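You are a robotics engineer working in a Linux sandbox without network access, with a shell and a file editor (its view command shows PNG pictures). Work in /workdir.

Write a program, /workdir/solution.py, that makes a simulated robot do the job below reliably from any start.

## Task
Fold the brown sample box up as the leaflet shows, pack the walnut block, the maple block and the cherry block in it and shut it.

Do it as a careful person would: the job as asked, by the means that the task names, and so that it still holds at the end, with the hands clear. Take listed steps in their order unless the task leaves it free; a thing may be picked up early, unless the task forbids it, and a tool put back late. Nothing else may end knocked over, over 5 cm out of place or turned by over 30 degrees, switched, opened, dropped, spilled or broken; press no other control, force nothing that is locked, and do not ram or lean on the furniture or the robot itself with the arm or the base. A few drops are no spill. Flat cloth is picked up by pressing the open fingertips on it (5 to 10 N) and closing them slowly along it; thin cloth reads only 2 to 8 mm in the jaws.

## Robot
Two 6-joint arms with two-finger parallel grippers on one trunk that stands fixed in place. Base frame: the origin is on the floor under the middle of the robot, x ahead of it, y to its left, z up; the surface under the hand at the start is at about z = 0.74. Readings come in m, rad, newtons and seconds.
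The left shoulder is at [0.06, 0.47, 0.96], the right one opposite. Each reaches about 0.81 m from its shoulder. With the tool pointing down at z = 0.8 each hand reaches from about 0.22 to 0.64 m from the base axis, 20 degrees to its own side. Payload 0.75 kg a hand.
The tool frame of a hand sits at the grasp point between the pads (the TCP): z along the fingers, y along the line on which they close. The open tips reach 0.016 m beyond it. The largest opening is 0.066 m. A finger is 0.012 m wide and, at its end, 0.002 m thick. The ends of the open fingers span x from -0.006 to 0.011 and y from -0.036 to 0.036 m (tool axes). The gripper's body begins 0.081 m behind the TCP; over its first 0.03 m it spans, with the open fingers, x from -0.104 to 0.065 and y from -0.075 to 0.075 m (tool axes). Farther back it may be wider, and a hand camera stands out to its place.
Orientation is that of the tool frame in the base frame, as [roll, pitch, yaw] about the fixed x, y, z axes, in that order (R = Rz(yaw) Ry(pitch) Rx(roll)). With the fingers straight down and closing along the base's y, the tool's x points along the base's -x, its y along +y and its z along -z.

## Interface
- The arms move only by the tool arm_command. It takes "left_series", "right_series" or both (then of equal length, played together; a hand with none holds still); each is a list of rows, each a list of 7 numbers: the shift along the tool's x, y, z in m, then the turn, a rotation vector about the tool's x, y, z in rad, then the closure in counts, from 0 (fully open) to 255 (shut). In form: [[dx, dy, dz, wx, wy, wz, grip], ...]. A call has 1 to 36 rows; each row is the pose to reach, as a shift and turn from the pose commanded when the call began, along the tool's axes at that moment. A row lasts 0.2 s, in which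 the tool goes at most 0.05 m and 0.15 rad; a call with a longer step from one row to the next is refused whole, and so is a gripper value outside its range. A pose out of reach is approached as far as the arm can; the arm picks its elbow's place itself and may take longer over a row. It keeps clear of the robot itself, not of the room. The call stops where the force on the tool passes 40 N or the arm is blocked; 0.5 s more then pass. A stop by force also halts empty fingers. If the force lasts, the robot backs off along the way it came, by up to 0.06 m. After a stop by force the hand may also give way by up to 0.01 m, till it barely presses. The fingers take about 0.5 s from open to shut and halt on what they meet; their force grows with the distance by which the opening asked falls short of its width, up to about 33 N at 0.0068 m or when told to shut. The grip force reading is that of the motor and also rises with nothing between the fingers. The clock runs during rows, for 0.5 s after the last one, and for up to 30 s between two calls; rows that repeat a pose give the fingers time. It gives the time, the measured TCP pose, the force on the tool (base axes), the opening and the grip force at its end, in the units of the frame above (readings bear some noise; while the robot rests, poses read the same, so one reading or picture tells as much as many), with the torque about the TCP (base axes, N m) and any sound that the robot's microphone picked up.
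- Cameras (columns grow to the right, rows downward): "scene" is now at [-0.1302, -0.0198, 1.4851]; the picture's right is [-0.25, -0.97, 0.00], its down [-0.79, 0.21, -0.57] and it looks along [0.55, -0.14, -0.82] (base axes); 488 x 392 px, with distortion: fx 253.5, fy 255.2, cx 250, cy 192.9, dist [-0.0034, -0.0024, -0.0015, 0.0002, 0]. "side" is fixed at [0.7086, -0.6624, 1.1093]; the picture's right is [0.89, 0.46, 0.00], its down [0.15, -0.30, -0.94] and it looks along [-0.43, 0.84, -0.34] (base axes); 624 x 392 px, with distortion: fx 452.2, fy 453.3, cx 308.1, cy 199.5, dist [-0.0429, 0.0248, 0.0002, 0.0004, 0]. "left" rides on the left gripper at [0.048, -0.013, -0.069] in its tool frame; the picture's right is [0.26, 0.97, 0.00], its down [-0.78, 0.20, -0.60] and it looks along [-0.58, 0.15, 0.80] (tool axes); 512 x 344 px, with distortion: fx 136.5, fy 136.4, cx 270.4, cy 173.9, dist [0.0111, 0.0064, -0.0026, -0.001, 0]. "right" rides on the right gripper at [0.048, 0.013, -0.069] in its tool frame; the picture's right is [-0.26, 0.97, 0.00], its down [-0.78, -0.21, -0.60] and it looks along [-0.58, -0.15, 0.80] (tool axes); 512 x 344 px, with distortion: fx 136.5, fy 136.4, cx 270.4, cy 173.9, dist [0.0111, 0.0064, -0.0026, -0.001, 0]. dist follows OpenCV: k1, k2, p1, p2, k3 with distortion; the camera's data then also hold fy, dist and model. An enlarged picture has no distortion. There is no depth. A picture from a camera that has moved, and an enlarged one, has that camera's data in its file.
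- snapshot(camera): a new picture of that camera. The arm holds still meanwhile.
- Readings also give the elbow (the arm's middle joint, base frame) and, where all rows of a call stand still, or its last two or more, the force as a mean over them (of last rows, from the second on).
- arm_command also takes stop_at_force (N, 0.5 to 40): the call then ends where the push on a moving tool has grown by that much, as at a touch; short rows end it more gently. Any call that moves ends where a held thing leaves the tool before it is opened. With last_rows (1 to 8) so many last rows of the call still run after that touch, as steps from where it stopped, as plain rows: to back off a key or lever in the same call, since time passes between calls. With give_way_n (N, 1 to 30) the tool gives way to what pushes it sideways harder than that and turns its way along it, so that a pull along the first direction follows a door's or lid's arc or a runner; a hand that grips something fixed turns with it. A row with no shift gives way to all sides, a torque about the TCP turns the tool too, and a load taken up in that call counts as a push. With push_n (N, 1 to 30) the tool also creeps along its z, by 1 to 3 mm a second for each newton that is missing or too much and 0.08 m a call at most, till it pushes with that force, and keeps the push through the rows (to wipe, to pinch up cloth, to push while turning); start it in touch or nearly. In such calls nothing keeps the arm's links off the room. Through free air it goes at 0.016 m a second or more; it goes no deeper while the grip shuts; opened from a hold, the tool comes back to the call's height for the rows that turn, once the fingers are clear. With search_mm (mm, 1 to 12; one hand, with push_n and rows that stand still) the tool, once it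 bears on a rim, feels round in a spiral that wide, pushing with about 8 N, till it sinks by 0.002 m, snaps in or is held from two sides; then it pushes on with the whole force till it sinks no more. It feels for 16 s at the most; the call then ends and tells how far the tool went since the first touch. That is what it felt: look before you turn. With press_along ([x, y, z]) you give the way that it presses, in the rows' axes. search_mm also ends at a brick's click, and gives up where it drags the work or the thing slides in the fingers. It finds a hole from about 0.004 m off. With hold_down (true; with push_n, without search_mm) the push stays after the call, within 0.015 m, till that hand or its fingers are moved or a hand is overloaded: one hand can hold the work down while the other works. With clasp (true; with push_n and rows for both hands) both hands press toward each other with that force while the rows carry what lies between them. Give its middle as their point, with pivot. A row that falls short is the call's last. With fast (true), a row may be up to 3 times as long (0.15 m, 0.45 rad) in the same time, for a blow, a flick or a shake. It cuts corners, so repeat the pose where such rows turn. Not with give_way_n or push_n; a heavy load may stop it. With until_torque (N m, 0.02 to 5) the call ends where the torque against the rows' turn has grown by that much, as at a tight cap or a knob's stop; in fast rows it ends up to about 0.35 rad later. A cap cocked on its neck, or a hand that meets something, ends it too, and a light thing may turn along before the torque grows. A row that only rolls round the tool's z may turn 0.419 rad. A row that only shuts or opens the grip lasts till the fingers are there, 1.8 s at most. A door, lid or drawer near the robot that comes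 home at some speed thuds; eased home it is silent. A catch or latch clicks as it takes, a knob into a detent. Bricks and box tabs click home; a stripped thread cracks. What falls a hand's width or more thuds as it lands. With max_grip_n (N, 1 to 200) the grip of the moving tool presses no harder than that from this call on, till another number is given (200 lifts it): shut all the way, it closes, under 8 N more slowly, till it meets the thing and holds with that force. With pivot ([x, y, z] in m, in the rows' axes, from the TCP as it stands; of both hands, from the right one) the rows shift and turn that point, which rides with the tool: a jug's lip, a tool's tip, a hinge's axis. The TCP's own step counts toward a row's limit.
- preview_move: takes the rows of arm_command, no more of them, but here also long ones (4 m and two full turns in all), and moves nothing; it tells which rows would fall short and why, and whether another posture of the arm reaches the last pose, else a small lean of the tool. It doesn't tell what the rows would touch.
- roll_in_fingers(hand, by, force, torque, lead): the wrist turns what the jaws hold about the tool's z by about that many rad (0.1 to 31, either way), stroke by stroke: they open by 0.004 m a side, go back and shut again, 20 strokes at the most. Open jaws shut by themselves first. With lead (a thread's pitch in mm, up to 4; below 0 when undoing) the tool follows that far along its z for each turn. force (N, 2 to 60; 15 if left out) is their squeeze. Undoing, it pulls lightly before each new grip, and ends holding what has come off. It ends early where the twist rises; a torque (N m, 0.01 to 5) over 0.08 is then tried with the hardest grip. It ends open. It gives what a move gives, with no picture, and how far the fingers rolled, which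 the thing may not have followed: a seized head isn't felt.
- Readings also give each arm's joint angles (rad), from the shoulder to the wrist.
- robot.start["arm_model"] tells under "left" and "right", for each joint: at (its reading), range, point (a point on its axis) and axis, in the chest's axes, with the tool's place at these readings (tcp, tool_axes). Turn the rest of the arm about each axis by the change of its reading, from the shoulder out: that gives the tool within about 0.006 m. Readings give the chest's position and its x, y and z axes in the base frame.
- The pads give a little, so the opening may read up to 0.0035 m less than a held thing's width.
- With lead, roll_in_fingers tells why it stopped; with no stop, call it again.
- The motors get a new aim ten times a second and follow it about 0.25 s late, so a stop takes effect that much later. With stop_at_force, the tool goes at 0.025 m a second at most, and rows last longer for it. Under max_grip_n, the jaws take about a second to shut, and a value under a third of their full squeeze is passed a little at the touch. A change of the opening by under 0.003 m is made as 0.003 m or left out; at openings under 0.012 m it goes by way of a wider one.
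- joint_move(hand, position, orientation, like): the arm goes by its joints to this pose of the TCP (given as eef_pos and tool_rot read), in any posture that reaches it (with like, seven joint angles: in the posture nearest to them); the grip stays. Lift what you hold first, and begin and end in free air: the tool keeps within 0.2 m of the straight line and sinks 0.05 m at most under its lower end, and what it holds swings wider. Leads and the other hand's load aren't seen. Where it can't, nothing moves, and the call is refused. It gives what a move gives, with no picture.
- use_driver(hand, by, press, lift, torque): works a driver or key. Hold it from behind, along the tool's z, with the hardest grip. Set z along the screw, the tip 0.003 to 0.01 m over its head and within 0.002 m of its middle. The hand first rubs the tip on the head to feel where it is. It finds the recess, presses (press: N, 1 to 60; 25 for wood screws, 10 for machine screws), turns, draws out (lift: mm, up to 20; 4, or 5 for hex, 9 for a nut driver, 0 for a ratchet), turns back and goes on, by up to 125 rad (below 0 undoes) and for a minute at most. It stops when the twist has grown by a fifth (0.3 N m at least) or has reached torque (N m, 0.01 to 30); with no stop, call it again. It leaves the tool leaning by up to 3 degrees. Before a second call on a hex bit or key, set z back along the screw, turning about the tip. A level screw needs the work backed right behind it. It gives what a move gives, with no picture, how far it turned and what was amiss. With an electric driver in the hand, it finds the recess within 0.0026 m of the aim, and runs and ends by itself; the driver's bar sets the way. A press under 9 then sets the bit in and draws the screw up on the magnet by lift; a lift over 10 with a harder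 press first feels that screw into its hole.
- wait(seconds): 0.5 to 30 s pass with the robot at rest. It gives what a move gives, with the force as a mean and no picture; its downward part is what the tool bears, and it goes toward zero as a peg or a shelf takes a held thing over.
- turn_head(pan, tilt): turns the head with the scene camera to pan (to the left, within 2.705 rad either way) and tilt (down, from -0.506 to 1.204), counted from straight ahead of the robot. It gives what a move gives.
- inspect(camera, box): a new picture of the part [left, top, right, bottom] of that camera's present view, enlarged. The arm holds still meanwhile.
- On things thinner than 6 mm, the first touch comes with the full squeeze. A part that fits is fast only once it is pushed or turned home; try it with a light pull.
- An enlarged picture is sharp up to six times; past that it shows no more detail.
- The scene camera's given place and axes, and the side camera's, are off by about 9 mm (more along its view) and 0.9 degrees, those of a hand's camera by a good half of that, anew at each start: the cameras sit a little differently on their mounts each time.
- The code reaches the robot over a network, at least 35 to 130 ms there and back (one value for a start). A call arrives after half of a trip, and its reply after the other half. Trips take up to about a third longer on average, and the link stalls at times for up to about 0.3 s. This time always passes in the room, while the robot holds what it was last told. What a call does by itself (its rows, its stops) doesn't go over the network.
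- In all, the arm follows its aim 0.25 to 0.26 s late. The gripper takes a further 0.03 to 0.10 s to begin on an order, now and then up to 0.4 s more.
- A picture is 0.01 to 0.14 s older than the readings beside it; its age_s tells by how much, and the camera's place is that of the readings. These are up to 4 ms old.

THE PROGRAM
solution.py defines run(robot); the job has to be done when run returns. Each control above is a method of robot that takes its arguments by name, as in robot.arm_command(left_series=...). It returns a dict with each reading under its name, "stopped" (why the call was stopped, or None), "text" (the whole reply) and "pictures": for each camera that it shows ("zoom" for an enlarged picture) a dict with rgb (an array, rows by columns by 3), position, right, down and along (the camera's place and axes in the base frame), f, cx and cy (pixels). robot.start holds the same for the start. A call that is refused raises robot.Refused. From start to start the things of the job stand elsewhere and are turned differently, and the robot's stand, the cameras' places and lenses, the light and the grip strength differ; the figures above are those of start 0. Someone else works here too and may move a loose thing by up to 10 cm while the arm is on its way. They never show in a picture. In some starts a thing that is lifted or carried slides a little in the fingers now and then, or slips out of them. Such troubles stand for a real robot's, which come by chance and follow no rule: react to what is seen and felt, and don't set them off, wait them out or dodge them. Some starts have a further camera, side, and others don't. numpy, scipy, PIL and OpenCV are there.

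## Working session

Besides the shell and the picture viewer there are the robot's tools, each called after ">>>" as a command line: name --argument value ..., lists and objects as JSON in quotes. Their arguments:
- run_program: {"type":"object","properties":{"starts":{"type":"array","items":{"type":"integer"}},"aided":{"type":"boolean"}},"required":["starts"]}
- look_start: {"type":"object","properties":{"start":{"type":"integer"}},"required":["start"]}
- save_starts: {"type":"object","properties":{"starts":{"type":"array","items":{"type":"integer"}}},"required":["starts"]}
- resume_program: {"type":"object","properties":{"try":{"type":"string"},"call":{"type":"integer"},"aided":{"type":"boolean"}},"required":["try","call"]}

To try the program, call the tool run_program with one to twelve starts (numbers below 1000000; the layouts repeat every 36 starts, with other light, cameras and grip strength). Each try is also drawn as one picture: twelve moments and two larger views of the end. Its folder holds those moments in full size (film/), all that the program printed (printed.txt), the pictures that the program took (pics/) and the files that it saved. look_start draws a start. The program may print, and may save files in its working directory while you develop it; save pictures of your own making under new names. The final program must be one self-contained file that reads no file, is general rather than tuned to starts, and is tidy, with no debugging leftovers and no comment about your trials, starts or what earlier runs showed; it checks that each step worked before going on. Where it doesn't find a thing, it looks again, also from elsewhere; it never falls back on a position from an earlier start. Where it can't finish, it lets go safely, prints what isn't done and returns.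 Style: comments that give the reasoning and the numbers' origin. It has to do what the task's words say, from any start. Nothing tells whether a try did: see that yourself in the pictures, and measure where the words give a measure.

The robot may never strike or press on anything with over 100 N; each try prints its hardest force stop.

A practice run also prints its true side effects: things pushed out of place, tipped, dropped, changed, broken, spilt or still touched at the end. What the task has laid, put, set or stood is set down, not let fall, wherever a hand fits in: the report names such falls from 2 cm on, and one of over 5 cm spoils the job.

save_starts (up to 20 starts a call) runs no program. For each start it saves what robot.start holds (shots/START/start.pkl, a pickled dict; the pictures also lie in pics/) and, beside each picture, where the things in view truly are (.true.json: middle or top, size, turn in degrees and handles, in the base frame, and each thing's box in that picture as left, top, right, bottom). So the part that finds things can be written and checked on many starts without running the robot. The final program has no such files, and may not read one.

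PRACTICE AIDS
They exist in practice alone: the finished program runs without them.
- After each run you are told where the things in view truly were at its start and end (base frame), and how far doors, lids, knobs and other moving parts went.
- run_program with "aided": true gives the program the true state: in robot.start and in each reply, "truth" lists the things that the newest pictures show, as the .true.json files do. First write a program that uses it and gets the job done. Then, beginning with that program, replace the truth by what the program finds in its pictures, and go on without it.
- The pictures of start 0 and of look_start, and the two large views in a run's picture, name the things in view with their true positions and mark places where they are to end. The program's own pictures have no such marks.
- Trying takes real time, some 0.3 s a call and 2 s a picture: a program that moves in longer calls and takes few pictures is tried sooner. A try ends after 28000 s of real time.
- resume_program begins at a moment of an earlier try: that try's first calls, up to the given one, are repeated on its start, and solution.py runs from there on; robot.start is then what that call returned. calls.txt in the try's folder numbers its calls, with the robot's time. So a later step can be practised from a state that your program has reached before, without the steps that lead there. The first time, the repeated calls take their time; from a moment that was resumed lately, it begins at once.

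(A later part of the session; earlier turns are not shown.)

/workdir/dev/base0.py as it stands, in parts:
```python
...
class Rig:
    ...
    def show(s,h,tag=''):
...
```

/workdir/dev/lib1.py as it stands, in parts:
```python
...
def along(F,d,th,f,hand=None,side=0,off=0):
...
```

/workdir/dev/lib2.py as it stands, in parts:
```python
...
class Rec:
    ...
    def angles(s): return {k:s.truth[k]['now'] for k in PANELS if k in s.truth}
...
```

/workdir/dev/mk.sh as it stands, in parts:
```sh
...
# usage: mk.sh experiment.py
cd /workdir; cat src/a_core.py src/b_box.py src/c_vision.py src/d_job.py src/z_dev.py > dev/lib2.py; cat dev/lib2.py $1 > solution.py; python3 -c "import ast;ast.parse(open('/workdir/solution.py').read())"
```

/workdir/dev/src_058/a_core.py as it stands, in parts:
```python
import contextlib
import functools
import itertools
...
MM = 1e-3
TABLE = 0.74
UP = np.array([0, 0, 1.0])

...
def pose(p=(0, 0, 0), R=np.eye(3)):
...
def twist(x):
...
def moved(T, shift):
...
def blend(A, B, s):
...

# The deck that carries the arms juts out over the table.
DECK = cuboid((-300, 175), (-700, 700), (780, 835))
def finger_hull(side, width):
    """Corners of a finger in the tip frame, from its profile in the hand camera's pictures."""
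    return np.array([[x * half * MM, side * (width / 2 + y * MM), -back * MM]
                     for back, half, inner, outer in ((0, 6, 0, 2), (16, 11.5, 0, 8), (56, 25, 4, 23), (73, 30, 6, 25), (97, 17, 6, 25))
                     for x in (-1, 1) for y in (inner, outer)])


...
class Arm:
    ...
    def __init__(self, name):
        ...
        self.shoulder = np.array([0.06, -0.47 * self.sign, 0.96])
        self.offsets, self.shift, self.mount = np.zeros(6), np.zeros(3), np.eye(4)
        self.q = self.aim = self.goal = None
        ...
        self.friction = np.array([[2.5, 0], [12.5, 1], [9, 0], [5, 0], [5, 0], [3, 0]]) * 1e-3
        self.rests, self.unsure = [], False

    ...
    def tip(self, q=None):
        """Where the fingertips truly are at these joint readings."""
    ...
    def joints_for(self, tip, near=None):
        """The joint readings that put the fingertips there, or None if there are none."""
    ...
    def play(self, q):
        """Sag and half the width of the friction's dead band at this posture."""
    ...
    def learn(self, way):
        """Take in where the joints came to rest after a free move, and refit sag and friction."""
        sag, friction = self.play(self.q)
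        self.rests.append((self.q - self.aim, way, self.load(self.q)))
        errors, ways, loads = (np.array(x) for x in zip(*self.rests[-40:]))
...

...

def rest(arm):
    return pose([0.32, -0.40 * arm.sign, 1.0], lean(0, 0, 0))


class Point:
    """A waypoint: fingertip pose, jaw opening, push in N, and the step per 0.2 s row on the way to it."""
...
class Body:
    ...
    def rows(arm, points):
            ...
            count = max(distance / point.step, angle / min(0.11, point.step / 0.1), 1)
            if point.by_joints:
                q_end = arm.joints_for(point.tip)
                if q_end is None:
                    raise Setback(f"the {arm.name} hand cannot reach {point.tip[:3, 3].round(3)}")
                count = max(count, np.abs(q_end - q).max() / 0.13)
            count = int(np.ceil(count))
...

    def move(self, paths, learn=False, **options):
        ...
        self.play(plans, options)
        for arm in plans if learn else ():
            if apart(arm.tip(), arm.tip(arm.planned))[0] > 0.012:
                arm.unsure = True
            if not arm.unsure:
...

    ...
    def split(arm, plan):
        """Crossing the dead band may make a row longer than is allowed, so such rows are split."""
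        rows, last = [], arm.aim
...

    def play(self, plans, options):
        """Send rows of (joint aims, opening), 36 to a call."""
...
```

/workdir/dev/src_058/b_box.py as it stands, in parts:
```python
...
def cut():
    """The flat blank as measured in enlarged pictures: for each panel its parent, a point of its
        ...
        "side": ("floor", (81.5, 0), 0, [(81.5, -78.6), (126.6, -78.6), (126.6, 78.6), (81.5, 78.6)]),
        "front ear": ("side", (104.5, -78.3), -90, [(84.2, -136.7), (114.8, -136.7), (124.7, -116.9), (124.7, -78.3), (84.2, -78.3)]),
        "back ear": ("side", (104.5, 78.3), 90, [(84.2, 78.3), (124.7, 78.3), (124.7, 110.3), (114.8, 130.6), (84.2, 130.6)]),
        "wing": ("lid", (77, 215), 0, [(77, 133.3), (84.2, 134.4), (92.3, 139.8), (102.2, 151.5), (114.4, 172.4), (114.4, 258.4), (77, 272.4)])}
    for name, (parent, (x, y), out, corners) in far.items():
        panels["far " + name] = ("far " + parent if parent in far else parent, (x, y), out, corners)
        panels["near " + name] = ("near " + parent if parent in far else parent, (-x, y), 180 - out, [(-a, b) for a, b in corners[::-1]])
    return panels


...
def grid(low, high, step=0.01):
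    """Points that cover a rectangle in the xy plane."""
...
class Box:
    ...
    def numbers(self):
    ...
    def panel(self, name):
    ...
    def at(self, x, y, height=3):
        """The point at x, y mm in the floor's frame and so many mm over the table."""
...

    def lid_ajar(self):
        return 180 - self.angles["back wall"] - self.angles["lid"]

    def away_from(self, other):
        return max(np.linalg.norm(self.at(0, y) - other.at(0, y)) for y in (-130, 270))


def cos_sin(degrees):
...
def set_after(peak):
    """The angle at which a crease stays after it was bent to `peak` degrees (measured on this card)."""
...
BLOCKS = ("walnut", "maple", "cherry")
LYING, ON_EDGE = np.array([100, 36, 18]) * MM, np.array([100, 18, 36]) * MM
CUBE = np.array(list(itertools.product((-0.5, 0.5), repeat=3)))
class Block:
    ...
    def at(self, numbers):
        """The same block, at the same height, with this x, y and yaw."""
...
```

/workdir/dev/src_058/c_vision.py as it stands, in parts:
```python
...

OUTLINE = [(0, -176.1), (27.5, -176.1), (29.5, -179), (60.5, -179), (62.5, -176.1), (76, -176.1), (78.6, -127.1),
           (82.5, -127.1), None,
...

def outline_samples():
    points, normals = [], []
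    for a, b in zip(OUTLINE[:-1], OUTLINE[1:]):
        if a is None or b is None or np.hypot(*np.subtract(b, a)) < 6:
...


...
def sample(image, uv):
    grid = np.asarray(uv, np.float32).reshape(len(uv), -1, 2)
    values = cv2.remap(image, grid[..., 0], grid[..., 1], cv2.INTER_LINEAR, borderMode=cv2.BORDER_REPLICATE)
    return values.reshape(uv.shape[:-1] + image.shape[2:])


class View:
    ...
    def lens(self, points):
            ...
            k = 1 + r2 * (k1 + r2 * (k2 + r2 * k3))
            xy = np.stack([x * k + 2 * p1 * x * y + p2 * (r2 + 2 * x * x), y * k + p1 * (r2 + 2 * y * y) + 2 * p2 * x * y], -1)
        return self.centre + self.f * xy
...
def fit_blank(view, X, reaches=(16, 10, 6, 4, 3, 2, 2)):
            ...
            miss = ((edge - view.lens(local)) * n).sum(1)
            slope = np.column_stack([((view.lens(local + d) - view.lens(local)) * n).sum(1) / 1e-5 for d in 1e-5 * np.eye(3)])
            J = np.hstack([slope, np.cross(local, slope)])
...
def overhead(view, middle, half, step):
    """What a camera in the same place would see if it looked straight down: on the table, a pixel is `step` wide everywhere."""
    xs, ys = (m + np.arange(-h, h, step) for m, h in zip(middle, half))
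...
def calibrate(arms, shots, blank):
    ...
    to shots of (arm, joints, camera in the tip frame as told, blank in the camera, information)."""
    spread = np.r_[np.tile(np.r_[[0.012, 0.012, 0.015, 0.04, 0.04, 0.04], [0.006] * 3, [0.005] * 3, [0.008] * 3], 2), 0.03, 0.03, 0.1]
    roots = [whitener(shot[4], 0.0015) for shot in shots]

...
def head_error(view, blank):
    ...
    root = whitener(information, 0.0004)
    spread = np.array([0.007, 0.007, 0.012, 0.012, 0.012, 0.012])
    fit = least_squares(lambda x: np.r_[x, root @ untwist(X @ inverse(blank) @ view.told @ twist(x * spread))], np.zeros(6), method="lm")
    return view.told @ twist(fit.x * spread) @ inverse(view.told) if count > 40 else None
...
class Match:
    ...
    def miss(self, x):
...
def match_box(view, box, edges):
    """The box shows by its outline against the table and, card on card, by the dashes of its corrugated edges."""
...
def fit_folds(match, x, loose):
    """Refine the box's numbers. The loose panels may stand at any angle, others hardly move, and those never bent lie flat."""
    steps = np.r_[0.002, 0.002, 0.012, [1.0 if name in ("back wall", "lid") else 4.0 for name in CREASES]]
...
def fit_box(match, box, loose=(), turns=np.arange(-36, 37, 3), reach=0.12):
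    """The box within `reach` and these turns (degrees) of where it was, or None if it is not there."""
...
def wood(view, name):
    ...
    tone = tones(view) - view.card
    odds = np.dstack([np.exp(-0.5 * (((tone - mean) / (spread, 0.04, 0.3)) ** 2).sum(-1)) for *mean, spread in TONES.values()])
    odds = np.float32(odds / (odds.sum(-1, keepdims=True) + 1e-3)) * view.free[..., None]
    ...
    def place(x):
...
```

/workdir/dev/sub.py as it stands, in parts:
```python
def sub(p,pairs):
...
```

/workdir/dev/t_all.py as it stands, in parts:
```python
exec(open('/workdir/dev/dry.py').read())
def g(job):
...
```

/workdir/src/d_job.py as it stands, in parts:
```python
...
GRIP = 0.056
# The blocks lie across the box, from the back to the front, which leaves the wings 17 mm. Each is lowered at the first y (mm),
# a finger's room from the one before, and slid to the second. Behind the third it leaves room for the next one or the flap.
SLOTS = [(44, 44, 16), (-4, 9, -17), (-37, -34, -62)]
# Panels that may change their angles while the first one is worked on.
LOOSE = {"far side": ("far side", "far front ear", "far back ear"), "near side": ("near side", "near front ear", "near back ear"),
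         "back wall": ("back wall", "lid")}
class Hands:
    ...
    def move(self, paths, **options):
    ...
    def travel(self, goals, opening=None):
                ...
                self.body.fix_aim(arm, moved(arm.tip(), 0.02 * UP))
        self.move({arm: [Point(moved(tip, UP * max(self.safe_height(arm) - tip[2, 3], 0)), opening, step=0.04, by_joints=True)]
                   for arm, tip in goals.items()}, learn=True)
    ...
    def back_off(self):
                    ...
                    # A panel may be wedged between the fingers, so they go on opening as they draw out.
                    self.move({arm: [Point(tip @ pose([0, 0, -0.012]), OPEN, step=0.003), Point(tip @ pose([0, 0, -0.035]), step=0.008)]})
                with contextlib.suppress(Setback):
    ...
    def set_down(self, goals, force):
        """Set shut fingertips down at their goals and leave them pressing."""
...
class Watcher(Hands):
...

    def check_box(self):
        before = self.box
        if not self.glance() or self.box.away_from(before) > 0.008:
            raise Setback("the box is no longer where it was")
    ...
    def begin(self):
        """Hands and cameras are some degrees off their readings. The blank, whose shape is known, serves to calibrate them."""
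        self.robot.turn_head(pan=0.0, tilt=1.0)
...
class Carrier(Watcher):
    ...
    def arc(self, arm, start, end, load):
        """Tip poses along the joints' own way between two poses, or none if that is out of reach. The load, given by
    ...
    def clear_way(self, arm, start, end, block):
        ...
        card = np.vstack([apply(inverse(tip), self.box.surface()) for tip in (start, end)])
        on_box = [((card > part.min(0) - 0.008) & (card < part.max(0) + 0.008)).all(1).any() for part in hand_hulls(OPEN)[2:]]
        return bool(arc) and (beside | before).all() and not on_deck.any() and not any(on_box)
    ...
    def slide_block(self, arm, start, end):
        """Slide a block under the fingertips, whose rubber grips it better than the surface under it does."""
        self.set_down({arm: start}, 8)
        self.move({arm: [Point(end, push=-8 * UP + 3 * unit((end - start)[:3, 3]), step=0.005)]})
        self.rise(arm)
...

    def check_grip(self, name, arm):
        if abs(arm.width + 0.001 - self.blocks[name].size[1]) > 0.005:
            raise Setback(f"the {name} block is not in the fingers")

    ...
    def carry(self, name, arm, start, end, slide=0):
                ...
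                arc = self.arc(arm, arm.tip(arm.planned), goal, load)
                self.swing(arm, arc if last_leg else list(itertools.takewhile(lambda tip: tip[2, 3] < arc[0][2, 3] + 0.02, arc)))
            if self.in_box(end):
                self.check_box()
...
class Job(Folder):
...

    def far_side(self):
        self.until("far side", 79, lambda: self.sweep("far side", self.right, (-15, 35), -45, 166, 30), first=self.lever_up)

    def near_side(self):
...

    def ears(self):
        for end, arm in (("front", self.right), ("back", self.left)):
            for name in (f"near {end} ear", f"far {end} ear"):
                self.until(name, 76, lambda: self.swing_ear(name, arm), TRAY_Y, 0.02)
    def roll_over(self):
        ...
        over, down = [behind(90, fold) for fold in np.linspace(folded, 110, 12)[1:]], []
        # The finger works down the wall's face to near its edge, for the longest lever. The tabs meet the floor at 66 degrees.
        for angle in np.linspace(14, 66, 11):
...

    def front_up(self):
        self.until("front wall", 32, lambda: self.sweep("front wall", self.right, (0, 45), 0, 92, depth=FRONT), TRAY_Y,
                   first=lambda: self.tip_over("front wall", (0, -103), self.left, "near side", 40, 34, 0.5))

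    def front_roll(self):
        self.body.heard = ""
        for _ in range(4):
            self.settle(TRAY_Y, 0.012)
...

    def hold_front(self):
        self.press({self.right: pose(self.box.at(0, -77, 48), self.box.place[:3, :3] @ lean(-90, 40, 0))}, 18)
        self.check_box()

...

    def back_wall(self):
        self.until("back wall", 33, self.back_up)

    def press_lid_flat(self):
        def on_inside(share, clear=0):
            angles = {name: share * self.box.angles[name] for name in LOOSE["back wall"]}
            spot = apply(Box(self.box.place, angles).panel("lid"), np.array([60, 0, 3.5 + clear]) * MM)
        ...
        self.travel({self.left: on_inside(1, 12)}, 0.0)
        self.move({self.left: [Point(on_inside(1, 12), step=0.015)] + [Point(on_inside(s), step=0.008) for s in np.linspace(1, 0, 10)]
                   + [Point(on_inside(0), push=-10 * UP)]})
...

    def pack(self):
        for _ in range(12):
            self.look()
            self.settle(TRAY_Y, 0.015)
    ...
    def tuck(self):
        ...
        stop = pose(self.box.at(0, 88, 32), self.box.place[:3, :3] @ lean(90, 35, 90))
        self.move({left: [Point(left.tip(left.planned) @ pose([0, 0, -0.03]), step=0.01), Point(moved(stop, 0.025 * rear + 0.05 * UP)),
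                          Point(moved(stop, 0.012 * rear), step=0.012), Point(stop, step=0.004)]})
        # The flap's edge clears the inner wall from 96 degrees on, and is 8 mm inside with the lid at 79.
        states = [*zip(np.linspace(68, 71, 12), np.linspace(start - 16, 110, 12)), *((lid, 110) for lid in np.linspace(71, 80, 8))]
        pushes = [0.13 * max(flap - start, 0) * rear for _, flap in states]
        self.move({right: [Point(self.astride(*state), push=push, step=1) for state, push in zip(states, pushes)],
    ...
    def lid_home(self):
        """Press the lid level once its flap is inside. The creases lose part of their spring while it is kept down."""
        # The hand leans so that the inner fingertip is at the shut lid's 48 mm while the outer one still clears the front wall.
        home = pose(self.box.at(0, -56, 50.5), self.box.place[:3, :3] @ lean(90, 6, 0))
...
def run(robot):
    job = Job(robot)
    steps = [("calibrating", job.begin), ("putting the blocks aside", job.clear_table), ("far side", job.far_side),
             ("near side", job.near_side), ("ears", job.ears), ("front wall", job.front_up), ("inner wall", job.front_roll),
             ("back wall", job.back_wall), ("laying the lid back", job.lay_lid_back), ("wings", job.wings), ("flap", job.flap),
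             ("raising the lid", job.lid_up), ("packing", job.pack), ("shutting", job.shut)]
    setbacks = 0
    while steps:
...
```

```bash
cd /workdir && awk 'length>120 && length<=125{print substr(FILENAME,5,1)":"FNR":"$0}' src/[a-d]_*.py
```

```text
a:292:                new = q_start + s * (q_end - q_start) if point.by_joints else arm.joints_for(blend(start, point.tip, s), q)
b:37:CORNERS = {name: apply(inverse(FLAT[name]), np.c_[panel[3], np.zeros(len(panel[3]))] * MM) for name, panel in PANELS.items()}
c:264:                x = x - np.linalg.solve(J @ J.T + np.diag(hold + 0.3), J @ self.miss(start + x @ moves)[rows] + hold * x)
c:305:            result += [(slab[:, [k - 1, k]].reshape(-1, 3), (255, 255)) for k, out in CUT_EDGES[name] if out @ toward > 0]
c:314:    spreads = np.r_[0.02, 0.02, 0.1, [30.0 if name in loose else 1.5 * (angle != 0) for name, angle in zip(CREASES, x[3:])]]
c:324:    starts = [box] + [Box(box.place, box.angles | dict.fromkeys(bent, angle)) for angle in (90, set_after(90))[:len(loose)]]
c:332:TONES = {"walnut": (0.1, -0.06, -0.7, 0.04), "maple": (-0.055, -0.065, 0.25, 0.035), "cherry": (0.48, -0.075, -0.4, 0.09),
c:399:    x = min((match.refine(x, np.array([0.002, 0.002, 0.04]), np.array([0.02, 0.005, 0.1])) for x in starts), key=match.cost)
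d:17:# a finger's room from the one before, and slid to the second. Behind the third it leaves room for the next one or the flap.
d:99:            if all(q is not None and q[2] > BENT and q[4] > 0.3 and np.minimum(q - JOINT_LOW, JOINT_HIGH - q).min() > 0.06
d:123:        reply = self.robot.inspect(camera="scene", box=np.r_[corner, corner + share * size].round().astype(int).tolist())
d:156:            found = fit_box(match_box(overhead(view, before.at(40, 65), (0.22, 0.28), 0.0015), before, edges), before, loose)
d:339:        return np.vstack([footprint(blend(self.box.place, on_table(WORK_X, BLANK_Y, 0), s)) for s in (0, 0.33, 0.67, 1)])
d:575:        A flat panel gives a finger no hold; `first` bends it a little, and does so again if the action leaves it lying."""
d:595:                tips = [point.tip for point in points] + [moved(point.tip, 0.06 * UP) for point in (points[0], points[-1])]
d:640:        self.move({arm: [Point(p.tip, step=0.01) for p, angle in zip(arc, angles[1:]) if angle > set_after(peak)][::-2]})
d:670:        self.move({arm: [Point(tip, dwell=1), Point(tip, 0.034, dwell=1), Point(tip @ pose([0, 0, -0.035]), step=0.012)]},
d:697:        self.until("far side", 79, lambda: self.sweep("far side", self.right, (-15, 35), -45, 166, 30), first=self.lever_up)
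d:749:            return Point(hand(u + width * c, z - width * s, width, tilt, 0), 0.0 if shut else width * MM, push, step=0.006)
d:771:            down.append(point(-inward, 44 - lever * s + 1.5 * c, (inward + 2.5) / cos_sin(tilt)[0], tilt, -(2 + 5 * c) * UP))
d:780:            self.move({arm: [point(-16, 7, 18, 0, 4 * out, True)] * 2 + [point(-9, 8, 11, 0, 4 * (out + UP), True)] * 4})
d:815:                # Seen edge on, the inner wall does not show. But only hooked over the ears can it keep the front wall up.
d:941:        self.move({right: [Point(moved(holding, 0.002 * UP), step=0.001), Point(holding @ pose([0, 0, -0.05]), step=0.012),
d:942:                           Point(moved(over, -0.06 * rear), 0.046), Point(over), Point(first, step=0.008)]}, max_grip_n=200)
d:951:        # The fingertip on the lid stays where it is while the jaws open. A hand that drew back would take the box along.
d:962:        self.move({self.right: [Point(moved(home, 0.015 * UP), step=0.005), Point(home, push=-3 * UP, step=0.003, dwell=2)]})
d:983:             ("near side", job.near_side), ("ears", job.ears), ("front wall", job.front_up), ("inner wall", job.front_roll),
```

```bash
cd /workdir && cat > /tmp/ed.py <<'E'
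import sys; sys.path.insert(0,'/workdir/dev')
from sub import *
def brk(p,items):
    """items: (text before the break, text after it, indent)"""
    sub(p,[(a+' '+b,a+'\n'+' '*n+b) for a,b,n in items])
p='src/a_core.py'
sub(p,[('import contextlib\n','''"""Fold the sample box as its leaflet shows, pack the three blocks and shut it.

The flat blank has a known shape, so pictures of it first calibrate both arms and all cameras. The blocks are put
aside and the blank is slid to where both hands reach all of it. Then the leaflet's folds follow: sides, ears, front
wall, inner wall with its tabs, back wall, wings and flap. Last, the blocks are set down inside and the lid is tucked in.

Card that lies flat gives a finger no hold, and folded card springs back. So a panel is first pinned to the table while
the rest of the box is raised, which leaves it standing a little; then it is pushed well past its place. After each action
a model of the box is fitted to a new picture, and the action is repeated until its result is seen.

Lengths are in metres, but places on the box, and the folds' geometry, are in mm and degrees.
"Near" and "far" are as seen from the robot; the box's front is on the robot's right, its lid on the left.
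"""

import contextlib
'''.replace("""wall, inner wall with its tabs, back wall, wings and flap. Last, the blocks are set down inside and the lid is tucked in.""","""wall, inner wall with its tabs, back wall, wings and flap. Last, the blocks are set inside and the lid is tucked in.""").replace("""the rest of the box is raised, which leaves it standing a little; then it is pushed well past its place. After each action
a model""","""the rest of the box is raised, which leaves it standing a little; then it is pushed well past its place. After each
action a model""")),
('''        sag, friction = self.play(self.q)
        self.rests''','''        self.rests'''),
('''    return np.array([[x * half * MM, side * (width / 2 + y * MM), -back * MM]
                     for back, half, inner, outer in ((0, 6, 0, 2), (16, 11.5, 0, 8), (56, 25, 4, 23), (73, 30, 6, 25), (97, 17, 6, 25))
                     for x in (-1, 1) for y in (inner, outer)])''','''    profile = ((0, 6, 0, 2), (16, 11.5, 0, 8), (56, 25, 4, 23), (73, 30, 6, 25), (97, 17, 6, 25))
    return np.array([[x * half * MM, side * (width / 2 + y * MM), -back * MM]
                     for back, half, inner, outer in profile for x in (-1, 1) for y in (inner, outer)])'''),
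('''                new = q_start + s * (q_end - q_start) if point.by_joints else arm.joints_for(blend(start, point.tip, s), q)
''','''                if point.by_joints:
                    new = q_start + s * (q_end - q_start)
                else:
                    new = arm.joints_for(blend(start, point.tip, s), q)
'''),
('''def rest(arm):
''','''def rest(arm):
    """A hand's place aside: high over the table and outside the head's view of the work."""
'''),
('''        """Crossing the dead band may make a row longer than is allowed, so such rows are split."""''','''        """Crossing the dead band may make a row longer than the allowed 0.05 m and 0.15 rad; such rows are split."""'''),
('''        for arm in plans if learn else ():
''','''        for arm in plans if learn else ():
            # Sag and friction leave a few mm; a greater miss means that the robot's aim is not what is thought here.
'''),
('''# The deck that carries the arms juts out over the table.''','''# The deck that carries the arms juts out over the table (measured in the head's and the hands' pictures).'''),
('''TABLE = 0.74
''','''TABLE = 0.74  # the table's height, as given
'''),
])
p='src/b_box.py'
brk(p,[('"front ear": ("side", (104.5, -78.3), -90,','[(84.2',22),('"back ear": ("side", (104.5, 78.3), 90,','[(84.2',21),('(102.2, 151.5),','(114.4, 172.4)',39),
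('(-x, y), 180 - out,','[(-a, b)',34),('np.zeros(len(panel[3]))] * MM)','for name, panel',11)])
sub(p,[('''    def lid_ajar(self):
''','''    def lid_ajar(self):
        """Degrees by which the lid is short of lying level over the box."""
'''),('''    def away_from(self, other):
''','''    def away_from(self, other):
        """How far the ends of the blank lie from the other's."""
'''),('''LYING, ON_EDGE =''','''# The blocks' size, as measured in enlarged pictures.
LYING, ON_EDGE =''')])
p='src/c_vision.py'
brk(p,[('p2 * (r2 + 2 * x * x),','y * k',27),('* n).sum(1) / 1e-5','for d in',37),('twist(x * spread))],','np.zeros(6)',24),('** 2).sum(-1))','for *mean',22),
('(255, 255))','for k, out',23),('else 1.5 * (angle != 0)','for name, angle',38),('dict.fromkeys(bent, angle))','for angle in',22),('np.array([0.02, 0.005, 0.1])) for x in starts),','key=match.cost',13)])
sub(p,[('''"""What a camera in the same place would see if it looked straight down: on the table, a pixel is `step` wide everywhere."""''','''"""What a camera in the same place would see if it looked straight down: a pixel is `step` wide on the table."""'''),
('''    spread = np.r_[np.tile(np.r_[[0.012, 0.012, 0.015, 0.04, 0.04, 0.04], [0.006] * 3, [0.005] * 3, [0.008] * 3], 2), 0.03, 0.03, 0.1]
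''','''    # The spreads follow the robot's stated errors: some mm, and 2 to 6 degrees at the hand.
    per_arm = np.r_[0.012, 0.012, 0.015, [0.04] * 3, [0.006] * 3, [0.005] * 3, [0.008] * 3]
    spread = np.r_[per_arm, per_arm, 0.03, 0.03, 0.1]
'''),
('''    """Refine the box's numbers. The loose panels may stand at any angle, others hardly move, and those never bent lie flat."""''','''    """Refine the box's numbers. Loose panels may stand at any angle, others hardly move, and unbent ones lie flat."""'''),
('''                x = x - np.linalg.solve(J @ J.T + np.diag(hold + 0.3), J @ self.miss(start + x @ moves)[rows] + hold * x)
''','''                slope = J @ self.miss(start + x @ moves)[rows] + hold * x
                x = x - np.linalg.solve(J @ J.T + np.diag(hold + 0.3), slope)
'''),
('''TONES = {"walnut": (0.1, -0.06, -0.7, 0.04), "maple": (-0.055, -0.065, 0.25, 0.035), "cherry": (0.48, -0.075, -0.4, 0.09),
         "label": (-0.13, -0.21, 0.35, 0.035), "table": (-0.2, -0.32, -0.12, 0.035), "card": (0, 0, -0.1, 0.035),
         "shade": (0.01, -0.01, -0.75, 0.035)}''','''TONES = {"walnut": (0.1, -0.06, -0.7, 0.04), "maple": (-0.055, -0.065, 0.25, 0.035),
         "cherry": (0.48, -0.075, -0.4, 0.09), "label": (-0.13, -0.21, 0.35, 0.035),
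         "table": (-0.2, -0.32, -0.12, 0.035), "card": (0, 0, -0.1, 0.035), "shade": (0.01, -0.01, -0.75, 0.035)}'''),
('''OUTLINE = [''','''# One half of the blank's rim and one tab's slot, in mm as in cut(); None leaves out slits too thin to show.
OUTLINE = ['''),
('''def outline_samples():
''','''def outline_samples():
    """Points every 4 mm along the rim, and their outward normals."""
'''),
('''    spread = np.array([0.007, 0.007, 0.012, 0.012, 0.012, 0.012])
''','''    # The camera's stated errors are about 9 mm, more along its view, and 0.9 degrees.
    spread = np.array([0.007, 0.007, 0.012, 0.012, 0.012, 0.012])
'''),
('''    grid = np.asarray(uv, np.float32).reshape(len(uv), -1, 2)
    values = cv2.remap(image, grid[..., 0], grid[..., 1],''','''    maps = np.asarray(uv, np.float32).reshape(len(uv), -1, 2)
    values = cv2.remap(image, maps[..., 0], maps[..., 1],'''),
])
p='src/d_job.py'
brk(p,[('"far back ear"),','"near side": (',9),('- tip[2, 3], 0)), opening,','step=0.04, by_joints',31),('OPEN, step=0.003),','Point(tip @ pose([0, 0, -0.035])',37),
('.all(1).any()','for part in hand_hulls',18),('and q[4] > 0.3','and np.minimum',19),('BLANK_Y, 0), s))','for s in (0, 0.33',26),('zip(arc, angles[1:])','if angle > set_after(peak)',25),
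('Point(tip, 0.034, dwell=1),','Point(tip @ pose([0, 0, -0.035]), step=0.012)',25),('-45, 166, 30),','first=self.lever_up',19),('cos_sin(tilt)[0], tilt,','-(2 + 5 * c)',30),
('4 * out, True)] * 2','+ [point(-9',23),('Point(moved(home, 0.015 * UP), step=0.005),','Point(home, push',32),('Point(on_inside(1, 12), step=0.015)]','+ [Point(on_inside(s)',19)])
sub(p,[
('''.min() > 0.06
                   for q in postures):''','''.min() > 0.06 for q in postures):'''),
('''step=0.012)]},
                  max_grip_n=200)''','''step=0.012)]}, max_grip_n=200)'''),
('''# The blocks lie across the box, from the back to the front, which leaves the wings 17 mm. Each is lowered at the first y (mm),
# a finger's room from the one before, and slid to the second. Behind the third it leaves room for the next one or the flap.''',
'''# The blocks lie across the box, from the back to the front. Each is lowered at the first y (mm), a finger's room from
# the one before, and slid to the second. All of it has to lie behind the third, clear of the next block or the flap.'''),
('''        """Hands and cameras are some degrees off their readings. The blank, whose shape is known, serves to calibrate them."""''',
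'''        """Hands and cameras are some degrees off their readings; the blank, whose shape is known, calibrates them."""'''),
('''                self.swing(arm, arc if last_leg else list(itertools.takewhile(lambda tip: tip[2, 3] < arc[0][2, 3] + 0.02, arc)))
''','''                low = list(itertools.takewhile(lambda tip: tip[2, 3] < arc[0][2, 3] + 0.02, arc))
                self.swing(arm, arc if last_leg else low)
'''),
('''        # The finger works down the wall's face to near its edge, for the longest lever. The tabs meet the floor at 66 degrees.''',
'''        # The finger works down the wall's face, for the longest lever, till the tabs meet the floor at 66 degrees.'''),
('''        reply = self.robot.inspect(camera="scene", box=np.r_[corner, corner + share * size].round().astype(int).tolist())
''','''        part = np.r_[corner, corner + share * size].round().astype(int)
        reply = self.robot.inspect(camera="scene", box=part.tolist())
'''),
('''            found = fit_box(match_box(overhead(view, before.at(40, 65), (0.22, 0.28), 0.0015), before, edges), before, loose)
''','''            top = overhead(view, before.at(40, 65), (0.22, 0.28), 0.0015)
            found = fit_box(match_box(top, before, edges), before, loose)
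'''),
('''`first` bends it a little, and does so again if the action leaves it lying."""''','''`first` bends it a little, and again if the action leaves it lying."""'''),
('''                tips = [point.tip for point in points] + [moved(point.tip, 0.06 * UP) for point in (points[0], points[-1])]
''','''                tips = [point.tip for point in points] + [moved(points[k].tip, 0.06 * UP) for k in (0, -1)]
'''),
('''            return Point(hand(u + width * c, z - width * s, width, tilt, 0), 0.0 if shut else width * MM, push, step=0.006)
''','''            tip = hand(u + width * c, z - width * s, width, tilt, 0)
            return Point(tip, 0.0 if shut else width * MM, push, step=0.006)
'''),
('''# Seen edge on, the inner wall does not show. But only hooked over the ears can it keep the front wall up.''','''# Edge on, the inner wall does not show. But only hooked over the ears can it keep the front wall up.'''),
('''        self.move({right: [Point(moved(holding, 0.002 * UP), step=0.001), Point(holding @ pose([0, 0, -0.05]), step=0.012),
                           Point(moved(over, -0.06 * rear), 0.046), Point(over), Point(first, step=0.008)]}, max_grip_n=200)
''','''        self.move({right: [Point(moved(holding, 0.002 * UP), step=0.001),
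                           Point(holding @ pose([0, 0, -0.05]), step=0.012), Point(moved(over, -0.06 * rear), 0.046),
                           Point(over), Point(first, step=0.008)]}, max_grip_n=200)
'''),
('''        self.move({left: [Point(left.tip(left.planned) @ pose([0, 0, -0.03]), step=0.01), Point(moved(stop, 0.025 * rear + 0.05 * UP)),
''','''        self.move({left: [Point(left.tip(left.planned) @ pose([0, 0, -0.03]), step=0.01),
                          Point(moved(stop, 0.025 * rear + 0.05 * UP)),
'''),
('''        states = [*zip(np.linspace(68, 71, 12), np.linspace(start - 16, 110, 12)), *((lid, 110) for lid in np.linspace(71, 80, 8))]
''','''        states = list(zip(np.linspace(68, 71, 12), np.linspace(start - 16, 110, 12)))
        states += [(lid, 110) for lid in np.linspace(71, 80, 8)]
        # At the fingertip, the flap's spring grows by 0.13 N for each degree.
'''),
('''        # The fingertip on the lid stays where it is while the jaws open. A hand that drew back would take the box along.''','''        # The fingertip on the lid stays put while the jaws open. A hand that drew back would take the box along.'''),
('''        # The hand leans so that the inner fingertip is at the shut lid's 48 mm while the outer one still clears the front wall.''','''        # The hand leans, so that the inner fingertip is at the shut lid's 48 mm while the outer clears the front wall.'''),
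('''    steps = [("calibrating", job.begin), ("putting the blocks aside", job.clear_table), ("far side", job.far_side),
             ("near side", job.near_side), ("ears", job.ears), ("front wall", job.front_up), ("inner wall", job.front_roll),
             ("back wall", job.back_wall), ("laying the lid back", job.lay_lid_back), ("wings", job.wings), ("flap", job.flap),
''','''    steps = [("calibrating", job.begin), ("putting the blocks aside", job.clear_table),
             ("far side", job.far_side), ("near side", job.near_side), ("ears", job.ears),
             ("front wall", job.front_up), ("inner wall", job.front_roll), ("back wall", job.back_wall),
             ("laying the lid back", job.lay_lid_back), ("wings", job.wings), ("flap", job.flap),
'''),
('''    def check_box(self):
''','''    def check_box(self):
        """The pictures place the box to 3 mm and the fingers have 10 mm to spare, so 8 mm count as a move."""
'''),
('''    def check_grip(self, name, arm):
''','''    def check_grip(self, name, arm):
        """The pads give, so the jaws read about 1 mm less than the block's width."""
'''),
('''    def far_side(self):
''','''    def far_side(self):
        """From 79 degrees on, a side is near enough to upright for the ears to draw it in the rest of the way."""
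'''),
('''    def ears(self):
''','''    def ears(self):
        """From 76 degrees on, an ear is far enough round for the rising end wall to push it square."""
'''),
('''    def front_up(self):
''','''    def front_up(self):
        """The ears stop the front wall at 90 degrees, from where it springs back to about 38."""
'''),
('''    def front_roll(self):
''','''    def front_roll(self):
        """The step is done when the front wall stays up by itself and the tabs have been heard to click."""
'''),
('''    def hold_front(self):
''','''    def hold_front(self):
        """Pin the tray by the top of its double wall, which is 48 mm high."""
'''),
('''    def back_wall(self):
''','''    def back_wall(self):
        """Till the lid is shut nothing holds the back wall upright; it springs back to about 42 degrees."""
'''),
('''    def press_lid_flat(self):
''','''    def press_lid_flat(self):
        """Push the lid down to the table from its inside, and keep it there till the crease has relaxed."""
'''),
('''    def pack(self):
''','''    def pack(self):
        """Each move is chosen from a new picture, so the step ends only when all three blocks are seen in the box."""
'''),
('''        self.set_down({arm: start}, 8)
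''','''        # Wood slides on card and table with a friction of about 0.4.
        self.set_down({arm: start}, 8)
'''),
])
E
python3 /tmp/ed.py; cat src/a_core.py src/b_box.py src/c_vision.py src/d_job.py > /tmp/final2.py; awk 'length>120{print FNR": "$0}' /tmp/final2.py; python3 dev/unused.py /tmp/final2.py; dev/mk.sh dev/x1.py;  python3 dev/t_all.py 5 2>&1 | tail -3; cp -r src dev/src_060
```

```text
unused def run
long lines []
shut
    344 hands 23 body-table 72 deck 146 q4 0.60 q2 1.34
3551 352
```

```bash
cd /workdir && ls && ls dev src runs | head -150 && cat dev/mk.sh && cat dev/x1.py && wc -l src/*.py
```

```text
dev
m.png
m2.png
pics
runs
shots
solution.py
src
start0
dev:
an1.py
an2.py
an3.py
an4.py
an5.py
b0.py
base0.py
cal_exp.py
col.py
d_job_042.py
dry.py
e1.py
e2.py
e3.py
e4.py
e5.py
e6.py
e7.py
e8.py
e9.py
ev2.py
ev_block.py
ev_box.py
ev_seq.py
exp_base.py
fake.py
flat0.py
kin0.py
lg.py
lib1.py
lib2.py
mk.sh
mont.py
o.sh
old_vision0.py
prim.py
rect.py
rp.py
s2.py
sh_block.py
sh_fit.py
src_058
src_060
sub.py
sum.py
t_all.py
tk.py
tr.py
tw.py
unused.py
vis.py
x1.py
x2.py
x3.py

runs:
002_start0
003_start0
004_start1
005_start1
006_start1
007_start1
007_start7
008_start1
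009_start1
010_start1
011_start1
012_start1
013_start1
014_start1
015_start1
016_start1
017_start1
018_start1
019_start1
020_start1
021_start1
022_start1
023_start1
024_start1
025_start1
025_start5
025_start9
026_start5
027_start5
028_start2
028_start3
028_start5
029_start2
029_start3
029_start5
030_start2
030_start3
030_start5
031_start5
032_start5
033_start5
034_start5
035_start5
036_start5
037_start5
038_start5
039_start5
040_start5
041_start5
042_start5
043_start0
043_start1
043_start4
043_start6
043_start7
043_start9
044_start10
044_start11
044_start2
044_start3
044_start6
044_start7
044_start8
045_start0
045_start1
045_start2
045_start4
045_start5
045_start7
045_start9
046_start10
046_start2
046_start3
046_start5
046_start6
046_start7
046_start8
046_start9
047_start1
048_start5
049_start5
050_start5
051_start5
052_start5
053_start5
054_start5
055_start5
056_start5
057_start5
058_start36
058_start37
058_start38
058_start40
#!/bin/bash
# usage: mk.sh experiment.py
cd /workdir; cat src/a_core.py src/b_box.py src/c_vision.py src/d_job.py src/z_dev.py > dev/lib2.py; cat dev/lib2.py $1 > solution.py; python3 -c "import ast;ast.parse(open('/workdir/solution.py').read())"
def run(robot):
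    play(robot,ALL,quiet=True)
   387 src/a_core.py
   196 src/b_box.py
   414 src/c_vision.py
  1032 src/d_job.py
   133 src/z_dev.py
  2162 total
```

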